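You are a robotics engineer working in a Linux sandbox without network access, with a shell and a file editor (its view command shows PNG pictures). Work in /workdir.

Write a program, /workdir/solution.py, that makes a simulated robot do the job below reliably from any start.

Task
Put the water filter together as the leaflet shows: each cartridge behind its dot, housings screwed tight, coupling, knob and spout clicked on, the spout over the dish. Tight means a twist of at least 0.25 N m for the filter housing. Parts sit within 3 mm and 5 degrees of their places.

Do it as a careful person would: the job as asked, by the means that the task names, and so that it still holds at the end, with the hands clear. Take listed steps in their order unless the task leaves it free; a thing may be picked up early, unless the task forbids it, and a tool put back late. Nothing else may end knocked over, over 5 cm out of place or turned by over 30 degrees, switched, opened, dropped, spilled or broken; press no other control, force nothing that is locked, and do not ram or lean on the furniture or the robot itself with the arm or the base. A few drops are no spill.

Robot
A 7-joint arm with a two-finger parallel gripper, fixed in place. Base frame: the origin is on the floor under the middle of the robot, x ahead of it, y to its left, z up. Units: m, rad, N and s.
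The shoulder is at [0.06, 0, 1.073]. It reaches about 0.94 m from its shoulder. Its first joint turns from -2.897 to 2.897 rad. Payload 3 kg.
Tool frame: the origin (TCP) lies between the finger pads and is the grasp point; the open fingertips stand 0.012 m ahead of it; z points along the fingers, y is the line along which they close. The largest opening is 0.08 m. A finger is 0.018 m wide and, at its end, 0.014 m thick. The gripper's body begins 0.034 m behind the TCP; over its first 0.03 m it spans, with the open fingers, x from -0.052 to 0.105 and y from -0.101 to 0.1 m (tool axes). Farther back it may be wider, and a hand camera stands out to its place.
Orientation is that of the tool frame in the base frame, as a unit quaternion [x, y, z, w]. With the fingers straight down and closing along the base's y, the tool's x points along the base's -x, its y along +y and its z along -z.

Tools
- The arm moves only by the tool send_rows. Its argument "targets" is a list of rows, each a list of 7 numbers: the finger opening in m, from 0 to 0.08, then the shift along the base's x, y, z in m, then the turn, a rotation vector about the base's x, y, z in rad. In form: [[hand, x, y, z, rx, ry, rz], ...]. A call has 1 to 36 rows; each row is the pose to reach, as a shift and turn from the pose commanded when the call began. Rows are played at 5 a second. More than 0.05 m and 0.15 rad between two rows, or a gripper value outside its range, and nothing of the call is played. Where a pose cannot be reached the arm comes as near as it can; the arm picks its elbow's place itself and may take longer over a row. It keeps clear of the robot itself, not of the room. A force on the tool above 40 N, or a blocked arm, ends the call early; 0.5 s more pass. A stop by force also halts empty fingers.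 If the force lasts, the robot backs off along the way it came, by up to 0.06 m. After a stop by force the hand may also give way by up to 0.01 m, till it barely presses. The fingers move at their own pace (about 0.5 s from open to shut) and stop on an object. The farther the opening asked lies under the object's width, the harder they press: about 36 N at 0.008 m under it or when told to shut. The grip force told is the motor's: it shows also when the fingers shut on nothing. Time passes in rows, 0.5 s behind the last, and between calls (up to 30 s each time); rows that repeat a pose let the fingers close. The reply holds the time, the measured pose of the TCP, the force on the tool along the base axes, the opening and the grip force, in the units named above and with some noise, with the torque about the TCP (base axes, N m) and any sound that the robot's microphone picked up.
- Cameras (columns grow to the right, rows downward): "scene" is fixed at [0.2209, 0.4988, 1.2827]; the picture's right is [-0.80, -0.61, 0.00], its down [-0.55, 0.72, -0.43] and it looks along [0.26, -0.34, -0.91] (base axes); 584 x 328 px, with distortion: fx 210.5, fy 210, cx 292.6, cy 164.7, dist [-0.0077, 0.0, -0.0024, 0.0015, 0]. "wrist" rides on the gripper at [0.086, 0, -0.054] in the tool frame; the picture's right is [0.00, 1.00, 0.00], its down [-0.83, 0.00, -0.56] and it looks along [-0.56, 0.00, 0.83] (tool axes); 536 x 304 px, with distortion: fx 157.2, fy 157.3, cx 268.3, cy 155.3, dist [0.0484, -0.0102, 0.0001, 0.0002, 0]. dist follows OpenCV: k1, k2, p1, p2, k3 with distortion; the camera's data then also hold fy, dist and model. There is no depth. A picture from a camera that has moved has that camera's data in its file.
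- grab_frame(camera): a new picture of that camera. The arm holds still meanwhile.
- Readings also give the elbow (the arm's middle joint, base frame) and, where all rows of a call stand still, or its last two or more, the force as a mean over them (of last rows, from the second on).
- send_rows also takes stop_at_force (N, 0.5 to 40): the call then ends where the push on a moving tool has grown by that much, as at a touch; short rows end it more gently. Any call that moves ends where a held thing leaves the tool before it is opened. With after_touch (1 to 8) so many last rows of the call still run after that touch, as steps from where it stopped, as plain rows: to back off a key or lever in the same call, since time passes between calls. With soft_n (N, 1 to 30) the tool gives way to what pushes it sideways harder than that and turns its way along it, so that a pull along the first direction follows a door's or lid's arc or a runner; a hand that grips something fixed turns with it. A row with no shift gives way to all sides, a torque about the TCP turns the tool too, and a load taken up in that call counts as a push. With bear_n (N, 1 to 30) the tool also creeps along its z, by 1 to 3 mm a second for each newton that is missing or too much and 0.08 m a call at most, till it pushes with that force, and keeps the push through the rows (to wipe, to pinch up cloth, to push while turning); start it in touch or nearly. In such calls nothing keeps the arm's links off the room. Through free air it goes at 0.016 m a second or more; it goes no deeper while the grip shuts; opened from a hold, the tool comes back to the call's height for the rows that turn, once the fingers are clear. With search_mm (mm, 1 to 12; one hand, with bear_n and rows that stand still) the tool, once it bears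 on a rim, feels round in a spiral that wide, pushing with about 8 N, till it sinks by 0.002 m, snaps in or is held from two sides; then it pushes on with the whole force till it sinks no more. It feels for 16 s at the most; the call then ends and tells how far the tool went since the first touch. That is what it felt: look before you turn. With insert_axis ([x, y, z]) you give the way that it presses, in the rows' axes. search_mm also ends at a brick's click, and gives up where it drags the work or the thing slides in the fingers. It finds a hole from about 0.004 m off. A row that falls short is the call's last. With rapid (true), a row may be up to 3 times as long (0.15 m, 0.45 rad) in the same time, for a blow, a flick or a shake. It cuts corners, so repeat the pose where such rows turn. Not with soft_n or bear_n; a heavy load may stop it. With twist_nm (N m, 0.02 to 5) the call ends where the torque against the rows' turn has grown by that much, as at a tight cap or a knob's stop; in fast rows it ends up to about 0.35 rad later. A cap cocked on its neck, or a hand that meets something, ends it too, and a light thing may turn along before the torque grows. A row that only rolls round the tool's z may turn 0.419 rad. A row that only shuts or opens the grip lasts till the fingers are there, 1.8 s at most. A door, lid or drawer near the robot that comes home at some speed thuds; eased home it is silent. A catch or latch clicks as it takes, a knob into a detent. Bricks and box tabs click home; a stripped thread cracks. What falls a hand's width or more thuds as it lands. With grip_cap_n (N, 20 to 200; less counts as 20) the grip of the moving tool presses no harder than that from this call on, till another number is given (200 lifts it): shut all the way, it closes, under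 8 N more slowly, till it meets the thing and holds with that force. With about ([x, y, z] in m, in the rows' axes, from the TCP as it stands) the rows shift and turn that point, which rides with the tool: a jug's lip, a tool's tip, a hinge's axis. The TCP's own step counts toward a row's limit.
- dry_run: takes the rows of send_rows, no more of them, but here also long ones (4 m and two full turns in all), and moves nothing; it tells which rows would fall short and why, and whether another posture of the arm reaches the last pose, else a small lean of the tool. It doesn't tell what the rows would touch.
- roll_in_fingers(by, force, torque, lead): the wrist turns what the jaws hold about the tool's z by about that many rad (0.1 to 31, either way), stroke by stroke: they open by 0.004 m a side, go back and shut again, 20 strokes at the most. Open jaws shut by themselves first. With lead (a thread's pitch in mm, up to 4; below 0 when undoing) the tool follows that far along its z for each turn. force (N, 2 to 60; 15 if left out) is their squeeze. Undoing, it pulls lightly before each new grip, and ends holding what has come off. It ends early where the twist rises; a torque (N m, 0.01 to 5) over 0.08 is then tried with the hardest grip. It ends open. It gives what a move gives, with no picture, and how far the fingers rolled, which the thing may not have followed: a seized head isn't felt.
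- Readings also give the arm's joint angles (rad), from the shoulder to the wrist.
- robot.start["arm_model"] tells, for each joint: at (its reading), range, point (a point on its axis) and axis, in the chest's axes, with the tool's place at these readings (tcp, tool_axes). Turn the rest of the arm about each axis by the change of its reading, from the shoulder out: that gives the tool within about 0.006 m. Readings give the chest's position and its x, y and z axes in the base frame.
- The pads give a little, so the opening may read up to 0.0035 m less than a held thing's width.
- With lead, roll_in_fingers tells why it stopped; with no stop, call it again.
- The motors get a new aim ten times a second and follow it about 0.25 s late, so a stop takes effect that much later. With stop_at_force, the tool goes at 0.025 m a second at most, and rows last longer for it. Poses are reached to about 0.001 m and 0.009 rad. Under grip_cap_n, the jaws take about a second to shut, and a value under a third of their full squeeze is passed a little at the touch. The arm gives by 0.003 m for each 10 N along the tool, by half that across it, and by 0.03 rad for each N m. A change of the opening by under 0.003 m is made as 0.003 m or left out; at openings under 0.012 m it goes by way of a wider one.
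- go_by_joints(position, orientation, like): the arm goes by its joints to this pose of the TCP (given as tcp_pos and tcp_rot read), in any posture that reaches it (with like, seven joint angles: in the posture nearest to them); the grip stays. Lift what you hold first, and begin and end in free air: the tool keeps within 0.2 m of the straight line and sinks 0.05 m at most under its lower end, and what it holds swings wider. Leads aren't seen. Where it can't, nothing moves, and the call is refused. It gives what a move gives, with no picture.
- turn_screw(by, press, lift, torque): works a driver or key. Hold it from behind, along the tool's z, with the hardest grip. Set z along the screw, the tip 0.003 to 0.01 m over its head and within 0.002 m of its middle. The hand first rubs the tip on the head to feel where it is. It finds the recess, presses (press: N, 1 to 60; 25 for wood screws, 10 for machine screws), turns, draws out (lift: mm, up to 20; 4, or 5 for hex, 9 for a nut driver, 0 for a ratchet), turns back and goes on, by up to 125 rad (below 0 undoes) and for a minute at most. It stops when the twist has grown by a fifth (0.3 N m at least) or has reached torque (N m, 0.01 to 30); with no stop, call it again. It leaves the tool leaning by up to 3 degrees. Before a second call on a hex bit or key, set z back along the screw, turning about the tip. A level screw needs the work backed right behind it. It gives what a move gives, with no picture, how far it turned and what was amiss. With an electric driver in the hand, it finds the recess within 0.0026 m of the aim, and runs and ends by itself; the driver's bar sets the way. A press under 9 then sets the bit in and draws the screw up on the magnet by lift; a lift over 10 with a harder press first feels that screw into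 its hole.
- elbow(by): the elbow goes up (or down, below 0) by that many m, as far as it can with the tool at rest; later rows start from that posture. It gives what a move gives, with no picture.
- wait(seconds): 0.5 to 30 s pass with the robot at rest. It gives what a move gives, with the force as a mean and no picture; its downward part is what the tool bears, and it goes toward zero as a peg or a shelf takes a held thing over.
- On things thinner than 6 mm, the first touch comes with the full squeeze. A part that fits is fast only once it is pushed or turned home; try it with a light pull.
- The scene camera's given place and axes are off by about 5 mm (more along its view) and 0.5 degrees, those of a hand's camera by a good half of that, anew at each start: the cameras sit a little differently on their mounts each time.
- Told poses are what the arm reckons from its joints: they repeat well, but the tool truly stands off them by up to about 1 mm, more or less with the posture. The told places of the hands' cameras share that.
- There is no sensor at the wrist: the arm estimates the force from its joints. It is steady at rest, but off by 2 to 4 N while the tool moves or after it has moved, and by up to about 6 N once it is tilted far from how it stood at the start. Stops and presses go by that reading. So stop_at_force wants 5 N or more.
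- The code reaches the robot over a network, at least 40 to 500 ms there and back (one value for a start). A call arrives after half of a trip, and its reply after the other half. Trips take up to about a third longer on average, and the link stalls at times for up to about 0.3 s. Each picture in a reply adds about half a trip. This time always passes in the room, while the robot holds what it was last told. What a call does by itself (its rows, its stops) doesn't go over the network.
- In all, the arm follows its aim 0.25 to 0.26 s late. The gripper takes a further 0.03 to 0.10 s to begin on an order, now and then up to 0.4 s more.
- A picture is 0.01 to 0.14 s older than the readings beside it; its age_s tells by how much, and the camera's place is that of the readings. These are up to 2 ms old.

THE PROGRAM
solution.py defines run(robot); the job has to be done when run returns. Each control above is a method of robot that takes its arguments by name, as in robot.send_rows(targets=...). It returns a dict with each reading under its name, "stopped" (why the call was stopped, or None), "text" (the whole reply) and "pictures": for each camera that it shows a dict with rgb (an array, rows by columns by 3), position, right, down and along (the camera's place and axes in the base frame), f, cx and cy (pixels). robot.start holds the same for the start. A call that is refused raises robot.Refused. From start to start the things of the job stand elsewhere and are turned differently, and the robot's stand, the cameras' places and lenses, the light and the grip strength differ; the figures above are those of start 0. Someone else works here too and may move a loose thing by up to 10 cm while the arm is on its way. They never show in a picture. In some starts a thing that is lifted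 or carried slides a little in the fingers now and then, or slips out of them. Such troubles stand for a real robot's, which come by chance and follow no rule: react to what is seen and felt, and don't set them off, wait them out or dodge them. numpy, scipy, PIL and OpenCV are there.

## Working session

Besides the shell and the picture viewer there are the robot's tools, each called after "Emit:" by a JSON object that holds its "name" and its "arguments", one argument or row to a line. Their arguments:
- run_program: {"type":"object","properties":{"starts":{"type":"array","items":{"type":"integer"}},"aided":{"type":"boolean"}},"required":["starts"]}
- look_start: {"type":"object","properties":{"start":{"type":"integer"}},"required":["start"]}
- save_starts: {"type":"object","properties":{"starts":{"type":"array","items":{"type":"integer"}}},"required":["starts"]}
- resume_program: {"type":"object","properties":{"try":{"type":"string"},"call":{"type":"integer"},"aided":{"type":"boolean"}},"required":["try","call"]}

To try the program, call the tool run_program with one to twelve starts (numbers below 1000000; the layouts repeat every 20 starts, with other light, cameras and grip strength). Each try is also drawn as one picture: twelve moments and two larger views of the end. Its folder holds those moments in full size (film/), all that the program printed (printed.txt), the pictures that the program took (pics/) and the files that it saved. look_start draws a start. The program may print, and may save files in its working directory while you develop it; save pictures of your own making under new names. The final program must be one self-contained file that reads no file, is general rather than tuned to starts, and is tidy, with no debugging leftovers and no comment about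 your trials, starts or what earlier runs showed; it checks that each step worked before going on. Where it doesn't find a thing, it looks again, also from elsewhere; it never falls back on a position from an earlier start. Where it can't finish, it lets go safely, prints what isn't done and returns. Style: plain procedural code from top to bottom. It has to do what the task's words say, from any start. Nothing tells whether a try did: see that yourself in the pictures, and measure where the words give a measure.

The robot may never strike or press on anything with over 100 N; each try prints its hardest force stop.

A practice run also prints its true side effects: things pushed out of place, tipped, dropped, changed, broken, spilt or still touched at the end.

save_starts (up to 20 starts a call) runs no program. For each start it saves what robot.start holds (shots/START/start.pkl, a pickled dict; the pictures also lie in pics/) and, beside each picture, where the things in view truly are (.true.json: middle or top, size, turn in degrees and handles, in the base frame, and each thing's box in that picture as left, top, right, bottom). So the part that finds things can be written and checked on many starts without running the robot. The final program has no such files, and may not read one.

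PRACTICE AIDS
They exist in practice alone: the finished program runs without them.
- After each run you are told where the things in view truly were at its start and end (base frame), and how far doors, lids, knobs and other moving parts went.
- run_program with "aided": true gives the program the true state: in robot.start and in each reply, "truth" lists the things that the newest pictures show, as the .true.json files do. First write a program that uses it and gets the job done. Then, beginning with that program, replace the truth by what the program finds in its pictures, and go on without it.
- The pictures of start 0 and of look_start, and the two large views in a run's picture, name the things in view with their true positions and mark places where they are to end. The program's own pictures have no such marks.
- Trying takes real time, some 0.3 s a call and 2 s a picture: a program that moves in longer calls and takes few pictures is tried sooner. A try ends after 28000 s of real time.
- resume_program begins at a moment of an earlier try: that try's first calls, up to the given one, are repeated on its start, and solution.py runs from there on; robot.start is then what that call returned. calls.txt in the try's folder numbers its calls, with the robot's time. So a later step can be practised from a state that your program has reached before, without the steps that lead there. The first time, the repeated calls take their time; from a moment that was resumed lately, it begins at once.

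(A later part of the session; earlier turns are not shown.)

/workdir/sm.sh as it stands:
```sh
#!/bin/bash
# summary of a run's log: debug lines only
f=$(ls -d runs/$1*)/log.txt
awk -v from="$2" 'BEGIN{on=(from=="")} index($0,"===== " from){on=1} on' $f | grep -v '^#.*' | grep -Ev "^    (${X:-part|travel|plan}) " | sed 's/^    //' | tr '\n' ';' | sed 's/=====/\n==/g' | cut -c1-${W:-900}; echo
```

Emit:
{"name": "run_program", "arguments": {
  "starts": [40,41,42,44,45,47,48,49,52,54,56,59],
  "aided": true
}}

```text
start 40: the program ran to its end; ended at 908 s after 578 calls; force stops 0; side effects: none; picture: runs/034_start40/film.png
truly, at the start (base frame, m): water filter base middle [0.464, 0.142, 0.744], turned -86.0 degrees; housing seal middle [0.297, 0.552, 0.734], turned -2.0 degrees; sediment cartridge middle [0.371, 0.384, 0.775], turned -2.0 degrees; cartridge cap middle [0.318, -0.104, 0.733], turned -5.0 degrees; housing seal middle [0.294, 0.467, 0.734], turned -2.0 degrees; carbon cartridge middle [0.376, 0.544, 0.775], turned -2.0 degrees; cartridge cap middle [0.312, -0.174, 0.733], turned -5.0 degrees; housing seal middle [0.291, 0.382, 0.734], turned -2.0 degrees; ceramic cartridge middle [0.374, 0.464, 0.775], turned -2.0 degrees; cartridge cap middle [0.306, -0.243, 0.733], turned -5.0 degrees; drip dish middle [0.392, -0.12, 0.733], turned -5.0 degrees; drip grille middle [0.382, -0.24, 0.736], turned -5.0 degrees; filter housing middle [0.457, 0.546, 0.79], turned -2.0 degrees; filter housing middle [0.453, 0.461, 0.79], turned -2.0 degrees; filter housing middle [0.45, 0.376, 0.79], turned -2.0 degrees; inlet coupling middle [0.471, -0.112, 0.738], turned -5.0 degrees
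truly, at the end (base frame, m): water filter base middle [0.464, 0.142, 0.744], turned -86.0 degrees; housing seal middle [0.297, 0.552, 0.734], turned -2.0 degrees; housing seal middle [0.294, 0.467, 0.734], turned -2.0 degrees; carbon cartridge middle [0.376, 0.544, 0.775], turned -2.0 degrees; housing seal middle [0.291, 0.382, 0.734], turned -2.0 degrees; ceramic cartridge middle [0.374, 0.464, 0.775], turned -2.0 degrees; filter housing middle [0.457, 0.546, 0.79], turned -2.0 degrees; filter housing middle [0.453, 0.461, 0.79], turned -2.0 degrees; filter housing middle [0.45, 0.376, 0.79], turned -2.0 degrees; tap spout middle [0.45, -0.186, 0.81], turned -95.0 degrees; housing tray middle [0.379, 0.464, 0.726], turned -92.0 degrees
knob: DROPPED on purpose
knob: DROPPED on purpose
knob: the knob won't stand
coupling: DROPPED on purpose
coupling: DROPPED on purpose
coupling: it isn't to be found
Not done: coupling

start 41: the program ran to its end; ended at 1008 s after 566 calls; force stops 2, the hardest at 40 N; side effects: none; picture: runs/034_start41/film.png
truly, at the start (base frame, m): water filter base middle [0.49, 0.143, 0.744], turned -99.0 degrees; housing seal middle [0.29, 0.57, 0.734], turned 1.0 degrees; sediment cartridge middle [0.372, 0.407, 0.775], turned 1.0 degrees; cartridge cap middle [0.28, -0.118, 0.733], turned 0.0 degrees; housing seal middle [0.291, 0.485, 0.734], turned 1.0 degrees; carbon cartridge middle [0.37, 0.567, 0.775], turned 1.0 degrees; cartridge cap middle [0.28, -0.188, 0.733], turned 0.0 degrees; housing seal middle [0.292, 0.4, 0.734], turned 1.0 degrees; ceramic cartridge middle [0.371, 0.487, 0.775], turned 1.0 degrees; cartridge cap middle [0.279, -0.258, 0.733], turned 0.0 degrees; drip dish middle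 [0.356, -0.128, 0.733], turned 0.0 degrees; drip grille middle [0.355, -0.248, 0.736], turned 0.0 degrees; filter housing middle [0.45, 0.573, 0.79], turned 1.0 degrees; filter housing middle [0.451, 0.488, 0.79], turned 1.0 degrees; filter housing middle [0.452, 0.403, 0.79], turned 1.0 degrees; inlet coupling middle [0.434, -0.114, 0.738], turned 0.0 degrees
truly, at the end (base frame, m): water filter base middle [0.49, 0.144, 0.744], turned -99.0 degrees; housing seal middle [0.537, 0.231, 0.752], turned 69.0 degrees; sediment cartridge middle [0.372, 0.407, 0.775], turned 1.0 degrees; cartridge cap middle [0.28, -0.117, 0.733], turned 0.0 degrees; housing seal middle [0.525, 0.152, 0.752], turned 15.0 degrees; carbon cartridge middle [0.37, 0.567, 0.775], turned 1.0 degrees; cartridge cap middle [0.28, -0.187, 0.733], turned 0.0 degrees; housing seal middle [0.512, 0.073, 0.752], turned -30.0 degrees; ceramic cartridge middle [0.371, 0.487, 0.775], turned 1.0 degrees; cartridge cap middle [0.28, -0.257, 0.733], turned 0.0 degrees; drip dish middle [0.425, 0.025, 0.737], turned 54.0 degrees; drip grille middle [0.425, 0.025, 0.746], turned 31.0 degrees; filter housing middle [0.45, 0.573, 0.79], turned 1.0 degrees; filter housing middle [0.451, 0.488, 0.79], turned 1.0 degrees; filter housing middle [0.452, 0.403, 0.79], turned 1.0 degrees; inlet coupling middle [0.434, -0.112, 0.738], turned 0.0 degrees
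dish: DROPPED on purpose
seal 1: DROPPED on purpose
seal 2: DROPPED on purpose
seal 3: DROPPED on purpose
The water filter is put together.

start 42: the program ran to its end; ended at 923 s after 501 calls; force stops 0; side effects: none; picture: runs/034_start42/film.png
truly, at the start (base frame, m): water filter base middle [0.551, 0.141, 0.744], turned -88.0 degrees; housing seal middle [0.358, 0.56, 0.734], turned 1.0 degrees; sediment cartridge middle [0.441, 0.397, 0.775], turned 1.0 degrees; cartridge cap middle [0.341, -0.095, 0.733], turned 0.0 degrees; housing seal middle [0.36, 0.475, 0.734], turned 1.0 degrees; carbon cartridge middle [0.439, 0.557, 0.775], turned 1.0 degrees; cartridge cap middle [0.341, -0.165, 0.733], turned 0.0 degrees; housing seal middle [0.361, 0.391, 0.734], turned 1.0 degrees; ceramic cartridge middle [0.44, 0.477, 0.775], turned 1.0 degrees; cartridge cap middle [0.341, -0.235, 0.733], turned 0.0 degrees; drip dish middle [0.417, -0.105, 0.733], turned 0.0 degrees; drip grille middle [0.417, -0.225, 0.736], turned 0.0 degrees; filter housing middle [0.518, 0.563, 0.79], turned 1.0 degrees; filter housing middle [0.52, 0.478, 0.79], turned 1.0 degrees; filter housing middle [0.521, 0.393, 0.79], turned 1.0 degrees; inlet coupling middle [0.495, -0.09, 0.738], turned 0.0 degrees
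truly, at the end (base frame, m): water filter base middle [0.551, 0.141, 0.744], turned -88.0 degrees; housing seal middle [0.358, 0.56, 0.734], turned 1.0 degrees; sediment cartridge middle [0.581, 0.236, 0.801], turned -14.0 degrees; cartridge cap middle [0.341, -0.095, 0.733], turned 0.0 degrees; housing seal middle [0.36, 0.475, 0.734], turned 1.0 degrees; carbon cartridge middle [0.583, 0.156, 0.801], turned 162.0 degrees; cartridge cap middle [0.341, -0.165, 0.733], turned 0.0 degrees; housing seal middle [0.361, 0.391, 0.734], turned 1.0 degrees; ceramic cartridge middle [0.587, 0.075, 0.801], turned 61.0 degrees; cartridge cap middle [0.341, -0.235, 0.733], turned 0.0 degrees; drip dish middle [0.417, -0.105, 0.733], turned 0.0 degrees; drip grille middle [0.417, -0.225, 0.736], turned 0.0 degrees; filter housing middle [0.518, 0.563, 0.79], turned 1.0 degrees; filter housing middle [0.634, 0.396, 0.786], turned 165.0 degrees; filter housing middle [0.521, 0.393, 0.79], turned 1.0 degrees; inlet coupling middle [0.495, -0.09, 0.738], turned 0.0 degrees
sediment: DROPPED on purpose
carbon: DROPPED on purpose
carbon: the carbon isn't on its seat
ceramic: DROPPED on purpose
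The water filter is put together.

start 44: the program crashed; ended at 1401 s after 840 calls; force stops 0; side effects: none; picture: runs/034_start44/film.png
truly, at the start (base frame, m): water filter base middle [0.505, 0.289, 0.744], turned -91.0 degrees; housing seal middle [0.338, 0.681, 0.734], turned 1.0 degrees; sediment cartridge middle [0.422, 0.519, 0.775], turned 1.0 degrees; cartridge cap middle [0.365, 0.039, 0.733], turned -5.0 degrees; housing seal middle [0.34, 0.596, 0.734], turned 1.0 degrees; carbon cartridge middle [0.418, 0.678, 0.775], turned 1.0 degrees; cartridge cap middle [0.358, -0.031, 0.733], turned -5.0 degrees; housing seal middle [0.343, 0.511, 0.734], turned 1.0 degrees; ceramic cartridge middle [0.42, 0.598, 0.775], turned 1.0 degrees; cartridge cap middle [0.352, -0.1, 0.733], turned -5.0 degrees; drip dish middle [0.44, 0.022, 0.733], turned -5.0 degrees; drip grille middle [0.429, -0.097, 0.736], turned -5.0 degrees; filter housing middle [0.498, 0.685, 0.79], turned 1.0 degrees; filter housing middle [0.5, 0.6, 0.79], turned 1.0 degrees; filter housing middle [0.503, 0.516, 0.79], turned 1.0 degrees; inlet coupling middle [0.519, 0.03, 0.738], turned -5.0 degrees
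truly, at the end (base frame, m): water filter base middle [0.505, 0.29, 0.744], turned -91.0 degrees; housing seal middle [0.338, 0.682, 0.734], turned 1.0 degrees; sediment cartridge middle [0.367, 0.562, 0.75], turned 38.0 degrees; cartridge cap middle [0.365, 0.039, 0.733], turned -5.0 degrees; housing seal middle [0.34, 0.597, 0.734], turned 1.0 degrees; carbon cartridge middle [0.419, 0.679, 0.775], turned 1.0 degrees; cartridge cap middle [0.358, -0.031, 0.733], turned -5.0 degrees; housing seal middle [0.343, 0.512, 0.734], turned 1.0 degrees; ceramic cartridge middle [0.419, 0.596, 0.775], turned 11.0 degrees; cartridge cap middle [0.352, -0.1, 0.733], turned -5.0 degrees; drip dish middle [0.44, 0.022, 0.733], turned -5.0 degrees; drip grille middle [0.429, -0.097, 0.736], turned -5.0 degrees; filter housing middle [0.539, 0.382, 0.82], turned 131.0 degrees; filter housing middle [0.579, 0.564, 0.746], turned 176.0 degrees; filter housing middle [0.535, 0.222, 0.82], turned 118.0 degrees; inlet coupling middle [0.519, 0.03, 0.738], turned -5.0 degrees
housing 1: DROPPED on purpose
housing 1: the fingers didn't close on the housing 1 as they should
housing 2: DROPPED on purpose
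housing 2: the place is out of reach
housing 2: the place is out of reach
housing 2: the place is out of reach
housing 2: the place is out of reach
housing 2: the place is out of reach
housing 3: DROPPED on purpose
time cap

start 45: the program crashed; ended at 1401 s after 770 calls; force stops 1, the hardest at 41 N; side effects: none; picture: runs/034_start45/film.png
truly, at the start (base frame, m): water filter base middle [0.429, 0.139, 0.744], turned -88.0 degrees; housing seal middle [0.252, 0.565, 0.734], turned -1.0 degrees; sediment cartridge middle [0.328, 0.398, 0.775], turned -1.0 degrees; cartridge cap middle [0.253, -0.141, 0.733], turned 5.0 degrees; housing seal middle [0.25, 0.48, 0.734], turned -1.0 degrees; carbon cartridge middle [0.332, 0.558, 0.775], turned -1.0 degrees; cartridge cap middle [0.259, -0.211, 0.733], turned 5.0 degrees; housing seal middle [0.248, 0.395, 0.734], turned -1.0 degrees; ceramic cartridge middle [0.33, 0.478, 0.775], turned -1.0 degrees; cartridge cap middle [0.265, -0.281, 0.733], turned 5.0 degrees; drip dish middle [0.33, -0.145, 0.733], turned 5.0 degrees; drip grille middle [0.34, -0.264, 0.736], turned 5.0 degrees; filter housing middle [0.412, 0.561, 0.79], turned -1.0 degrees; filter housing middle [0.41, 0.476, 0.79], turned -1.0 degrees; filter housing middle [0.408, 0.391, 0.79], turned -1.0 degrees; inlet coupling middle [0.406, -0.123, 0.738], turned 5.0 degrees
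truly, at the end (base frame, m): water filter base middle [0.429, 0.139, 0.744], turned -88.0 degrees; housing seal middle [0.252, 0.565, 0.734], turned -1.0 degrees; sediment cartridge middle [0.328, 0.398, 0.775], turned -1.0 degrees; cartridge cap middle [0.256, -0.142, 0.733], turned 5.0 degrees; housing seal middle [0.25, 0.48, 0.734], turned -1.0 degrees; carbon cartridge middle [0.332, 0.558, 0.775], turned -1.0 degrees; cartridge cap middle [0.262, -0.212, 0.733], turned 5.0 degrees; housing seal middle [0.248, 0.395, 0.734], turned -1.0 degrees; ceramic cartridge middle [0.33, 0.478, 0.775], turned -1.0 degrees; cartridge cap middle [0.268, -0.281, 0.733], turned 5.0 degrees; drip dish middle [0.39, 0.009, 0.737], turned 36.0 degrees; drip grille middle [0.39, 0.009, 0.746], turned 22.0 degrees; filter housing middle [0.412, 0.561, 0.79], turned -1.0 degrees; filter housing middle [0.41, 0.476, 0.79], turned -1.0 degrees; filter housing middle [0.408, 0.391, 0.79], turned -1.0 degrees; inlet coupling middle [0.456, 0.283, 0.764], turned 87.0 degrees
spout: DROPPED on purpose
spout: the fingers met something on the way to the spout
spout: the fingers met something on the way to the spout
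spout: the fingers met something on the way to the spout
spout: the fingers met something on the way to the spout
time cap

start 47: the program ran to its end; ended at 1056 s after 647 calls; force stops 0; side effects: none; picture: runs/034_start47/film.png
truly, at the start (base frame, m): water filter base middle [0.404, 0.243, 0.744], turned -94.0 degrees; housing seal middle [0.247, 0.666, 0.734], turned -1.0 degrees; sediment cartridge middle [0.324, 0.5, 0.775], turned -1.0 degrees; cartridge cap middle [0.242, -0.033, 0.733], turned 6.0 degrees; housing seal middle [0.246, 0.581, 0.734], turned -1.0 degrees; carbon cartridge middle [0.327, 0.66, 0.775], turned -1.0 degrees; cartridge cap middle [0.25, -0.103, 0.733], turned 6.0 degrees; housing seal middle [0.244, 0.496, 0.734], turned -1.0 degrees; ceramic cartridge middle [0.326, 0.58, 0.775], turned -1.0 degrees; cartridge cap middle [0.258, -0.172, 0.733], turned 6.0 degrees; drip dish middle [0.319, -0.035, 0.733], turned 6.0 degrees; drip grille middle [0.332, -0.154, 0.736], turned 6.0 degrees; filter housing middle [0.407, 0.664, 0.79], turned -1.0 degrees; filter housing middle [0.405, 0.579, 0.79], turned -1.0 degrees; filter housing middle [0.404, 0.494, 0.79], turned -1.0 degrees; inlet coupling middle [0.395, -0.011, 0.738], turned 6.0 degrees
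truly, at the end (base frame, m): water filter base middle [0.403, 0.24, 0.744], turned -94.0 degrees; housing seal middle [0.247, 0.666, 0.734], turned -1.0 degrees; sediment cartridge middle [0.324, 0.5, 0.775], turned -1.0 degrees; cartridge cap middle [0.244, -0.033, 0.733], turned 7.0 degrees; housing seal middle [0.246, 0.581, 0.734], turned -1.0 degrees; carbon cartridge middle [0.327, 0.66, 0.775], turned -1.0 degrees; cartridge cap middle [0.252, -0.102, 0.733], turned 7.0 degrees; housing seal middle [0.244, 0.496, 0.734], turned -1.0 degrees; ceramic cartridge middle [0.326, 0.58, 0.775], turned -1.0 degrees; cartridge cap middle [0.26, -0.172, 0.733], turned 7.0 degrees; drip dish middle [0.351, 0.115, 0.737], turned 11.0 degrees; drip grille middle [0.35, 0.115, 0.746], turned 48.0 degrees; filter housing middle [0.407, 0.664, 0.79], turned -1.0 degrees; filter housing middle [0.405, 0.579, 0.79], turned -1.0 degrees; filter housing middle [0.404, 0.494, 0.79], turned -1.0 degrees; inlet coupling middle [0.445, 0.381, 0.764], turned 114.0 degrees
coupling: DROPPED on purpose
spout: DROPPED on purpose
spout: the spout won't stand
The water filter is put together.

start 48: the program ran to its end; ended at 933 s after 505 calls; force stops 0; side effects: filter core1 on the floor; picture: runs/034_start48/film.png
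truly, at the start (base frame, m): water filter base middle [0.421, 0.429, 0.744], turned -37.0 degrees; sediment cartridge middle [0.153, 0.52, 0.775], turned 43.0 degrees; cartridge cap middle [0.453, 0.103, 0.733], turned 48.0 degrees; carbon cartridge middle [0.045, 0.638, 0.775], turned 43.0 degrees; cartridge cap middle [0.505, 0.057, 0.733], turned 48.0 degrees; ceramic cartridge middle [0.099, 0.579, 0.775], turned 43.0 degrees; cartridge cap middle [0.558, 0.01, 0.733], turned 48.0 degrees; drip dish middle [0.511, 0.153, 0.733], turned 48.0 degrees; drip grille middle [0.601, 0.074, 0.736], turned 48.0 degrees; filter housing middle [0.1, 0.696, 0.79], turned 43.0 degrees; filter housing middle [0.158, 0.633, 0.79], turned 43.0 degrees; filter housing middle [0.215, 0.571, 0.79], turned 43.0 degrees; inlet coupling middle [0.552, 0.222, 0.738], turned 48.0 degrees; tap knob middle [0.664, 0.122, 0.736], turned 48.0 degrees; tap spout middle [0.598, 0.161, 0.81], turned -42.0 degrees; tap parts tray middle [0.568, 0.127, 0.731], turned -42.0 degrees
truly, at the end (base frame, m): water filter base middle [0.421, 0.429, 0.744], turned -38.0 degrees; sediment cartridge middle [0.301, 0.165, 0.737], turned -82.0 degrees; cartridge cap middle [0.453, 0.103, 0.733], turned 48.0 degrees; cartridge cap middle [0.505, 0.057, 0.733], turned 48.0 degrees; ceramic cartridge middle [0.494, 0.414, 0.801], turned 19.0 degrees; cartridge cap middle [0.558, 0.01, 0.733], turned 48.0 degrees; drip dish middle [0.511, 0.153, 0.733], turned 48.0 degrees; drip grille middle [0.601, 0.074, 0.736], turned 48.0 degrees; filter housing middle [0.1, 0.696, 0.79], turned 43.0 degrees; filter housing middle [0.158, 0.633, 0.79], turned 43.0 degrees; filter housing middle [0.215, 0.571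, 0.79], turned 43.0 degrees; inlet coupling middle [0.552, 0.222, 0.738], turned 48.0 degrees; tap knob middle [0.664, 0.122, 0.736], turned 48.0 degrees; tap spout middle [0.598, 0.161, 0.81], turned -42.0 degrees; water filter leaflet middle [0.555, 0.634, 0.853], turned -40.0 degrees; tap parts tray middle [0.568, 0.127, 0.731], turned -42.0 degrees
sediment: DROPPED on purpose
sediment: it isn't to be found
carbon: DROPPED on purpose
carbon: it isn't to be found
ceramic: DROPPED on purpose
ceramic: the ceramic slipped out of the fingers
Not done: sediment, carbon

start 49: the program crashed; ended at 1406 s after 711 calls; force stops 0; side effects: none; picture: runs/034_start49/film.png
truly, at the start (base frame, m): water filter base middle [0.579, 0.298, 0.744], turned -102.0 degrees; housing seal middle [0.4, 0.7, 0.734], turned 0.0 degrees; sediment cartridge middle [0.48, 0.535, 0.775], turned 0.0 degrees; cartridge cap middle [0.401, 0.047, 0.733], turned -5.0 degrees; housing seal middle [0.4, 0.615, 0.734], turned 0.0 degrees; carbon cartridge middle [0.48, 0.695, 0.775], turned 0.0 degrees; cartridge cap middle [0.395, -0.023, 0.733], turned -5.0 degrees; housing seal middle [0.4, 0.53, 0.734], turned 0.0 degrees; ceramic cartridge middle [0.48, 0.615, 0.775], turned 0.0 degrees; cartridge cap middle [0.39, -0.093, 0.733], turned -5.0 degrees; drip dish middle [0.476, 0.031, 0.733], turned -5.0 degrees; drip grille middle [0.466, -0.089, 0.736], turned -5.0 degrees; filter housing middle [0.56, 0.7, 0.79], turned 0.0 degrees; filter housing middle [0.56, 0.615, 0.79], turned 0.0 degrees; filter housing middle [0.56, 0.53, 0.79], turned 0.0 degrees; inlet coupling middle [0.555, 0.04, 0.738], turned -5.0 degrees
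truly, at the end (base frame, m): water filter base middle [0.579, 0.298, 0.744], turned -102.0 degrees; housing seal middle [0.4, 0.7, 0.734], turned 0.0 degrees; sediment cartridge middle [0.48, 0.535, 0.775], turned 0.0 degrees; cartridge cap middle [0.383, 0.05, 0.733], turned -54.0 degrees; housing seal middle [0.4, 0.615, 0.734], turned 0.0 degrees; carbon cartridge middle [0.48, 0.695, 0.775], turned 0.0 degrees; cartridge cap middle [0.387, -0.022, 0.733], turned -5.0 degrees; housing seal middle [0.4, 0.53, 0.734], turned 0.0 degrees; ceramic cartridge middle [0.48, 0.615, 0.775], turned 0.0 degrees; cartridge cap middle [0.385, -0.093, 0.733], turned -4.0 degrees; drip dish middle [0.509, 0.183, 0.737], turned 70.0 degrees; drip grille middle [0.509, 0.183, 0.746], turned 144.0 degrees; filter housing middle [0.56, 0.7, 0.79], turned 0.0 degrees; filter housing middle [0.56, 0.615, 0.79], turned 0.0 degrees; filter housing middle [0.56, 0.53, 0.79], turned 0.0 degrees; inlet coupling middle [0.641, 0.432, 0.764], turned 177.0 degrees
grille: DROPPED on purpose
spout: DROPPED on purpose
spout: the spout won't stand
time cap

start 52: the program ran to its end; ended at 685 s after 379 calls; force stops 0; side effects: none; picture: runs/034_start52/film.png
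truly, at the start (base frame, m): water filter base middle [0.601, 0.207, 0.744], turned -92.0 degrees; housing seal middle [0.408, 0.623, 0.734], turned -2.0 degrees; sediment cartridge middle [0.483, 0.456, 0.775], turned -2.0 degrees; cartridge cap middle [0.402, -0.061, 0.733], turned -1.0 degrees; housing seal middle [0.406, 0.538, 0.734], turned -2.0 degrees; carbon cartridge middle [0.488, 0.616, 0.775], turned -2.0 degrees; cartridge cap middle [0.401, -0.131, 0.733], turned -1.0 degrees; housing seal middle [0.403, 0.453, 0.734], turned -2.0 degrees; ceramic cartridge middle [0.486, 0.536, 0.775], turned -2.0 degrees; cartridge cap middle [0.4, -0.201, 0.733], turned -1.0 degrees; drip dish middle [0.478, -0.072, 0.733], turned -1.0 degrees; drip grille middle [0.477, -0.192, 0.736], turned -1.0 degrees; filter housing middle [0.568, 0.619, 0.79], turned -2.0 degrees; filter housing middle [0.566, 0.534, 0.79], turned -2.0 degrees; filter housing middle [0.563, 0.449, 0.79], turned -2.0 degrees; inlet coupling middle [0.556, -0.057, 0.738], turned -1.0 degrees
truly, at the end (base frame, m): water filter base middle [0.601, 0.207, 0.744], turned -93.0 degrees; housing seal middle [0.409, 0.625, 0.734], turned -2.0 degrees; sediment cartridge middle [0.484, 0.457, 0.775], turned -2.0 degrees; cartridge cap middle [0.402, -0.061, 0.733], turned -1.0 degrees; housing seal middle [0.635, 0.219, 0.752], turned -31.0 degrees; carbon cartridge middle [0.634, 0.219, 0.801], turned 31.0 degrees; cartridge cap middle [0.634, 0.219, 0.851], turned 81.0 degrees; housing seal middle [0.403, 0.455, 0.734], turned -2.0 degrees; ceramic cartridge middle [0.486, 0.537, 0.775], turned -2.0 degrees; cartridge cap middle [0.4, -0.201, 0.733], turned -1.0 degrees; drip dish middle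 [0.478, -0.072, 0.733], turned -1.0 degrees; drip grille middle [0.476, -0.192, 0.736], turned -1.0 degrees; filter housing middle [0.569, 0.619, 0.79], turned -2.0 degrees; filter housing middle [0.634, 0.219, 0.82], turned 124.0 degrees; filter housing middle [0.563, 0.449, 0.79], turned -2.0 degrees; inlet coupling middle [0.556, -0.057, 0.738], turned -1.0 degrees
cap 2: DROPPED on purpose
cap 2: DROPPED on purpose
The water filter is put together.

start 54: the program ran to its end; ended at 368 s after 242 calls; force stops 0; side effects: none; picture: runs/034_start54/film.png
truly, at the start (base frame, m): water filter base middle [0.547, 0.14, 0.744], turned -90.0 degrees; housing seal middle [0.342, 0.582, 0.734], turned 3.0 degrees; sediment cartridge middle [0.429, 0.42, 0.775], turned 3.0 degrees; cartridge cap middle [0.371, -0.119, 0.733], turned -12.0 degrees; housing seal middle [0.346, 0.497, 0.734], turned 3.0 degrees; carbon cartridge middle [0.422, 0.58, 0.775], turned 3.0 degrees; cartridge cap middle [0.356, -0.187, 0.733], turned -12.0 degrees; housing seal middle [0.35, 0.412, 0.734], turned 3.0 degrees; ceramic cartridge middle [0.426, 0.5, 0.775], turned 3.0 degrees; cartridge cap middle [0.341, -0.255, 0.733], turned -12.0 degrees; drip dish middle [0.443, -0.145, 0.733], turned -12.0 degrees; drip grille middle [0.417, -0.262, 0.736], turned -12.0 degrees; filter housing middle [0.502, 0.589, 0.79], turned 3.0 degrees; filter housing middle [0.506, 0.504, 0.79], turned 3.0 degrees; filter housing middle [0.509, 0.419, 0.79], turned 3.0 degrees; inlet coupling middle [0.523, -0.147, 0.738], turned -12.0 degrees
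truly, at the end (base frame, m): water filter base middle [0.547, 0.14, 0.744], turned -90.0 degrees; housing seal middle [0.342, 0.582, 0.734], turned 3.0 degrees; sediment cartridge middle [0.578, 0.234, 0.801], turned -17.0 degrees; cartridge cap middle [0.371, -0.119, 0.733], turned -12.0 degrees; housing seal middle [0.346, 0.497, 0.734], turned 3.0 degrees; carbon cartridge middle [0.435, 0.657, 0.744], turned -11.0 degrees; cartridge cap middle [0.356, -0.187, 0.733], turned -12.0 degrees; housing seal middle [0.35, 0.412, 0.734], turned 3.0 degrees; ceramic cartridge middle [0.581, 0.074, 0.801], turned 13.0 degrees; cartridge cap middle [0.341, -0.255, 0.733], turned -12.0 degrees; drip dish middle [0.443, -0.145, 0.733], turned -12.0 degrees; drip grille middle [0.417, -0.262, 0.736], turned -12.0 degrees; filter housing middle [0.502, 0.589, 0.79], turned 3.0 degrees; filter housing middle [0.506, 0.504, 0.79], turned 3.0 degrees; filter housing middle [0.509, 0.419, 0.79], turned 3.0 degrees; inlet coupling middle [0.523, -0.147, 0.738], turned -12.0 degrees
sediment: DROPPED on purpose
carbon: DROPPED on purpose
carbon: the place is out of reach
carbon: the place is out of reach
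carbon: the place is out of reach
carbon: the place is out of reach
carbon: the place is out of reach
ceramic: DROPPED on purpose
Not done: carbon

start 56: the program ran to its end; ended at 914 s after 467 calls; force stops 0; side effects: none; picture: runs/034_start56/film.png
truly, at the start (base frame, m): water filter base middle [0.502, 0.143, 0.744], turned -91.0 degrees; housing seal middle [0.356, 0.558, 0.734], turned 0.0 degrees; sediment cartridge middle [0.434, 0.393, 0.775], turned 0.0 degrees; cartridge cap middle [0.344, -0.138, 0.733], turned 2.0 degrees; housing seal middle [0.355, 0.473, 0.734], turned 0.0 degrees; carbon cartridge middle [0.436, 0.553, 0.775], turned 0.0 degrees; cartridge cap middle [0.346, -0.208, 0.733], turned 2.0 degrees; housing seal middle [0.354, 0.388, 0.734], turned 0.0 degrees; ceramic cartridge middle [0.435, 0.473, 0.775], turned 0.0 degrees; cartridge cap middle [0.349, -0.278, 0.733], turned 2.0 degrees; drip dish middle [0.42, -0.146, 0.733], turned 2.0 degrees; drip grille middle [0.424, -0.265, 0.736], turned 2.0 degrees; filter housing middle [0.516, 0.557, 0.79], turned 0.0 degrees; filter housing middle [0.515, 0.472, 0.79], turned 0.0 degrees; filter housing middle [0.514, 0.387, 0.79], turned 0.0 degrees; inlet coupling middle [0.498, -0.128, 0.738], turned 2.0 degrees
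truly, at the end (base frame, m): water filter base middle [0.502, 0.143, 0.744], turned -91.0 degrees; housing seal middle [0.356, 0.558, 0.734], turned 0.0 degrees; sediment cartridge middle [0.434, 0.393, 0.775], turned 0.0 degrees; cartridge cap middle [0.344, -0.138, 0.733], turned 2.0 degrees; housing seal middle [0.355, 0.473, 0.734], turned 0.0 degrees; carbon cartridge middle [0.436, 0.553, 0.775], turned 0.0 degrees; cartridge cap middle [0.346, -0.208, 0.733], turned 2.0 degrees; housing seal middle [0.354, 0.388, 0.734], turned 0.0 degrees; ceramic cartridge middle [0.435, 0.473, 0.775], turned 0.0 degrees; cartridge cap middle [0.349, -0.278, 0.733], turned 2.0 degrees; drip dish middle [0.42, -0.146, 0.733], turned 2.0 degrees; drip grille middle [0.424, -0.265, 0.736], turned 2.0 degrees; filter housing middle [0.536, 0.236, 0.82], turned 129.0 degrees; filter housing middle [0.614, 0.28, 0.763], turned 152.0 degrees; filter housing middle [0.533, 0.076, 0.82], turned 18.0 degrees; inlet coupling middle [0.498, -0.128, 0.738], turned 2.0 degrees
housing 1: DROPPED on purpose
housing 2: DROPPED on purpose
housing 2: it isn't to be found
housing 3: DROPPED on purpose
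Not done: housing 2

start 59: the program ran to its end; ended at 590 s after 369 calls; force stops 0; side effects: none; picture: runs/034_start59/film.png
truly, at the start (base frame, m): water filter base middle [0.401, 0.295, 0.744], turned -84.0 degrees; housing seal middle [0.251, 0.701, 0.734], turned -1.0 degrees; sediment cartridge middle [0.329, 0.535, 0.775], turned -1.0 degrees; cartridge cap middle [0.247, 0.013, 0.733], turned -2.0 degrees; housing seal middle [0.25, 0.616, 0.734], turned -1.0 degrees; carbon cartridge middle [0.331, 0.695, 0.775], turned -1.0 degrees; cartridge cap middle [0.244, -0.057, 0.733], turned -2.0 degrees; housing seal middle [0.249, 0.531, 0.734], turned -1.0 degrees; ceramic cartridge middle [0.33, 0.615, 0.775], turned -1.0 degrees; cartridge cap middle [0.241, -0.127, 0.733], turned -2.0 degrees; drip dish middle [0.322, 0.0, 0.733], turned -2.0 degrees; drip grille middle [0.318, -0.119, 0.736], turned -2.0 degrees; filter housing middle [0.411, 0.699, 0.79], turned -1.0 degrees; filter housing middle [0.41, 0.614, 0.79], turned -1.0 degrees; filter housing middle [0.409, 0.529, 0.79], turned -1.0 degrees; inlet coupling middle [0.401, 0.012, 0.738], turned -2.0 degrees
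truly, at the end (base frame, m): water filter base middle [0.401, 0.295, 0.744], turned -83.0 degrees; housing seal middle [0.251, 0.701, 0.734], turned -1.0 degrees; sediment cartridge middle [0.329, 0.535, 0.775], turned -1.0 degrees; cartridge cap middle [0.249, 0.013, 0.733], turned -2.0 degrees; housing seal middle [0.25, 0.616, 0.734], turned -1.0 degrees; carbon cartridge middle [0.331, 0.695, 0.775], turned -1.0 degrees; cartridge cap middle [0.247, -0.057, 0.733], turned -2.0 degrees; housing seal middle [0.249, 0.531, 0.734], turned -1.0 degrees; ceramic cartridge middle [0.33, 0.615, 0.775], turned -1.0 degrees; cartridge cap middle [0.244, -0.126, 0.733], turned -2.0 degrees; drip dish middle [0.371, 0.163, 0.737], turned 12.0 degrees; drip grille middle [0.37, 0.164, 0.746], turned 30.0 degrees; filter housing middle [0.411, 0.699, 0.79], turned -1.0 degrees; filter housing middle [0.41, 0.614, 0.79], turned -1.0 degrees; filter housing middle [0.409, 0.529, 0.79], turned -1.0 degrees; inlet coupling middle [0.417, 0.441, 0.764], turned 112.0 degrees
dish: the base isn't to be seen
dish: the base isn't to be seen
dish: the base isn't to be seen
knob: DROPPED on purpose
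spout: DROPPED on purpose
spout: there is no room for the hand
spout: there is no room for the hand
spout: there is no room for the hand
spout: there is no room for the hand
spout: there is no room for the hand
Not done: spout
```

```bash
cd /workdir; ls -la --time-style=full-iso runs/034_start44/log.txt | cut -c30-; grep -h "^    tray" runs/034*/log.txt | tr -d '\n'; echo; X="part|travel|plan" W=1500 ./sm.sh 034_start59 dish | head -6; head -30 runs/034_start59/log.txt | grep -v "^#" | grep -v "plan\|travel" | cut -c1-200
```

```text
12 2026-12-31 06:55:44.871315234 +0000 runs/034_start44/log.txt
    tray 0.41 0.37    tray 0.38 0.36    tray 0.39 0.47    tray 0.42 0.4    tray 0.43 0.44    tray 0.44 0.42

== dish;grip [-0.2, 0.2, -0.0] [0.0, 0.0, 0.0] 0.64 0.37 T[-0.6,-0.9,-0.6]0;held [0.1, 0.2, -0.4] [-0.0, -0.0, -0.0] 0.69 0.42 0.44 T[-0.0,-1.4,-0.5]0;base [0.2, 0.6] 0.27 0.55;held [-0.0, 0.1, 0.1] [0.0, 0.0, -0.0] 0.67 0.37 0.35 T[-0.7,-1.8,-0.3]1;base [-4.0, -4.0] 0 0;BASE SEARCHED [0.3574, 0.3365, 0.72] 0.1481;TROUBLE the base isn't to be seen;
== dish;held [0.0, -0.1, -0.1] [0.0, 0.0, -0.0] 0.7 0.41 0.41 T[0.4,-1.0,-0.2]0;base [-0.5, -0.1] -0.15 0.57;held [-0.0, 0.0, 0.2] [0.0, 0.0, -0.0] 0.65 0.37 0.39 T[-0.9,-1.4,-1.2]0;base [-4.0, -4.0] 0 0;BASE SEARCHED [0.3935, 0.2756, 0.72] 0.1943;TROUBLE the base isn't to be seen;
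== dish;held [0.0, -0.0, -0.2] [0.0, 0.0, 0.0] 0.7 0.4 0.41 T[-0.4,-0.9,-0.5]0;base [0.1, -0.2] -0.16 0.56;held [-0.0, 0.0, 0.1] [0.0, -0.0, -0.0] 0.66 0.37 0.34 T[-0.6,-1.6,-0.0]0;base [-4.0, -4.0] 0 0;BASE SEARCHED [0.3867, 0.3302, 0.72] 0.2079;TROUBLE the base isn't to be seen;
== dish;SET DOWN [0.5236, 0.6114, 0.7418] -0.98;letting go [0.1, 0.1, 0.7];NEAR dish [0.5215, 0.6117, 0.7298] 1 0.6918 [([0.524, 0.612, 0.729], 0)];FOUND dish [0.5216, 0.6117, 0.72] 0;grip [1.5, 0.4, 0.0] [0.0, 0.0, -0.0] 0.64 0.41 T[0.3,-0.2,-0.0]0;held [0.0, 0.1, -0.0] [-0.0, -0.0, 0.0] 0.7 0.46 0.45 T[-1.5,-0.8,0.3]1;base [-0.0, -0.3] 0.09 0.74;held [0.0, -0.0, -0.0] [0.0, 0.0, 0.0] 0.67 0.39 0.4 T[-2.1,-0.1,0.4]0;base [0.3, 0.2] -0.39 0.7;miss [0.2, 0.2, -13.4] [-0.0, -0.002, 0.0];gap 0.6208;base [-0.2, 0.2] 0.36 0.7;over seat dish [-0.0, 0.3, 0.4] 0 0.63;
== knob;grip [-0.9, 0.3, -0.0] [-0.0, -0.0, -0.0] 0.96 0.42 ;TROUBLE DROPPED on purpose;
    marks {'base': 0.95, 'small tray': 0.99, 'big tray': 0.69}
```

```bash
cd /workdir && ls && cat build.sh && wc -l src/*.py && cat src/z_dev.py
```

```text
__pycache__
body.py
build.sh
bundle.pkl
bundle.py
cases.py
consts.py
cv.py
dv.py
ed.py
exp1.py
exp2.py
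exp_drop.py
fd.py
fd_far0.pkl
fd_far1.pkl
fd_near0.pkl
fd_near1.pkl
fit0.py
fitshape.py
hx.py
lg.sh
lib0.py
o0.txt
o1.txt
ov.py
pics
pv.py
q.pkl
q2.pkl
rf.py
rs.sh
rt.py
runs
shots
sm.sh
solution.py
src
src_026
src_029
src_031
src_032
start0
t.py
t1.py
t10.py
t11.py
t2.py
t3.py
t4.py
t5.py
t6.py
t7.py
t8.py
t9.py
tools.py
v
#!/bin/bash
cd /workdir; cat src/[a-f]_*.py src/z_dev.py $1 > solution.py; python -m py_compile solution.py
   207 src/a_arm.py
   196 src/b_shapes.py
   308 src/c_vision.py
   233 src/d_move.py
   385 src/e_track.py
   834 src/f_job.py
    52 src/z_dev.py
  2215 total


import pickle, time
DEV = {"n": 0, "truth": None, "t0": time.time(), "halt": 0}
def fmt(x):
    if isinstance(x, np.ndarray): return str(np.round(x, 4).tolist())
    if isinstance(x, (float, np.floating)): return "%.4g" % x
    return str(x)
LOG = open("log.txt", "w", buffering=1)
def debug(*a): print("   ", *[fmt(x) for x in a], file=LOG)
KNOWN = ("clock", "tcp_", "wrist_force", "torque", "width", "gripper_force", "joint", "elbow", "chest")
class Spy:
    def __init__(s, robot): s.r = robot; s.start = robot.start; s.Refused = robot.Refused; s.calls = 0; DEV["truth"] = robot.start.get("truth")
    def __getattr__(s, name):
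        def call(**kw):
            r = getattr(s.r, name)(**kw); s.calls += 1
            if r.get("truth"): DEV["truth"] = r["truth"]
            if name == "grab_frame":
                p = dict(r["pictures"][kw["camera"]]); p["rgb"] = cv2.imencode(".png", p["rgb"])[1]
                pickle.dump(dict(p=p, width=HAND.get("width"), world=WORLD, fitted=FITTED, err=CAMERA["error"], held=HAND.get("held"), truth=r.get("truth"), at=CAMERA["at"], axes=CAMERA["axes"]), open("p%04d.pkl" % s.calls, "wb"))
                print("#%d look" % s.calls, file=LOG)
            elif "tcp_pos" in r:
                extra = " | ".join(l for l in r["text"].split("\n") if not l.startswith(KNOWN))
                print("#%d %s %s t%.0f p%s F%s T%s w%s q%s %s" % (s.calls, name[:5], {k: v for k, v in kw.items() if k not in ("targets", "position", "orientation", "like")} or "", r["clock"], r["tcp_pos"], r["wrist_force"], r["torque"], r["width"], np.round(r["joint angles"], 1).tolist() if name != "send_rows" else "", extra), file=LOG)
                if r["clock"] > DEV.get("cap", 2500): raise SystemExit("time cap")
            return r
        return call
NAMES = {"water filter base": "base", "housing seal": "seal", "sediment cartridge": "sediment", "carbon cartridge": "carbon", "ceramic cartridge": "ceramic", "cartridge cap": "cap", "drip dish": "dish", "drip grille": "grille", "filter housing": "housing", "inlet coupling": "coupling"}
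BASES = [[0.464, 0.142], [0.49, 0.143], [0.551, 0.141], [0.396, 0.464], [0.505, 0.289], [0.429, 0.139], [0.584, 0.148], [0.404, 0.243], [0.421, 0.429], [0.579, 0.298], [0.451, 0.155], [0.436, 0.255], [0.601, 0.207], [0.501, 0.308], [0.547, 0.14], [0.565, 0.154], [0.502, 0.143], [0.516, 0.255], [0.457, 0.159], [0.401, 0.295]]
def held_truth(view, thing):
    kind = HAND["held"]["kind"]
    ts = [t for t in DEV["truth"] or [] if NAMES.get(t["name"], t["name"].split()[-1]) == kind]
    if not ts or kind == "spout": return ""
    mid = place_in(thing, UP * grip_of(kind)["top"] / 2)
    t = min(ts, key=lambda t: np.linalg.norm(t["centre"] - mid))
    return "T" + str(np.round((t["centre"] - mid) @ view["tool"] * 1e3, 1).tolist()).replace(" ", "") + str(t["tilt"])
def lost_truth(name):
    kind = name.split()[0]
    known = [middle_of(o) for o in others_than(name) if o["kind"] == kind]
    return [(t["centre"], t["tilt"]) for t in DEV["truth"] or [] if NAMES.get(t["name"], "") == kind and all(np.linalg.norm(t["centre"] - k) > 0.015 for k in known)]
def seal_truth(tag, local):
    seat = place_in(WORLD["base"], local)
    debug(tag, [(np.round((t["centre"] - seat) * 1e3 - [0, 0, 2], 0).tolist(), t["tilt"]) for t in DEV["truth"] or [] if "seal" in t["name"] and np.linalg.norm(t["centre"] - seat) < 0.04])
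def dev_steps(steps, robot):
    layout = int(np.linalg.norm(np.array(BASES) - place_in(WORLD["base"], np.array([-0.0325, -0.013, 0]))[:2], axis=1).argmin())
    want = SUBSET.get(layout)
    debug("layout", layout, want)
    DEV["layout"] = layout
    if want is None: return steps
    if isinstance(want, int): return [(n, l) for n, l in steps if l[1] == NECKS[want][1] or n == "spout"]
    return [(n, l) for n, l in steps if n.split()[0] in want]
SUBSET = {}
```

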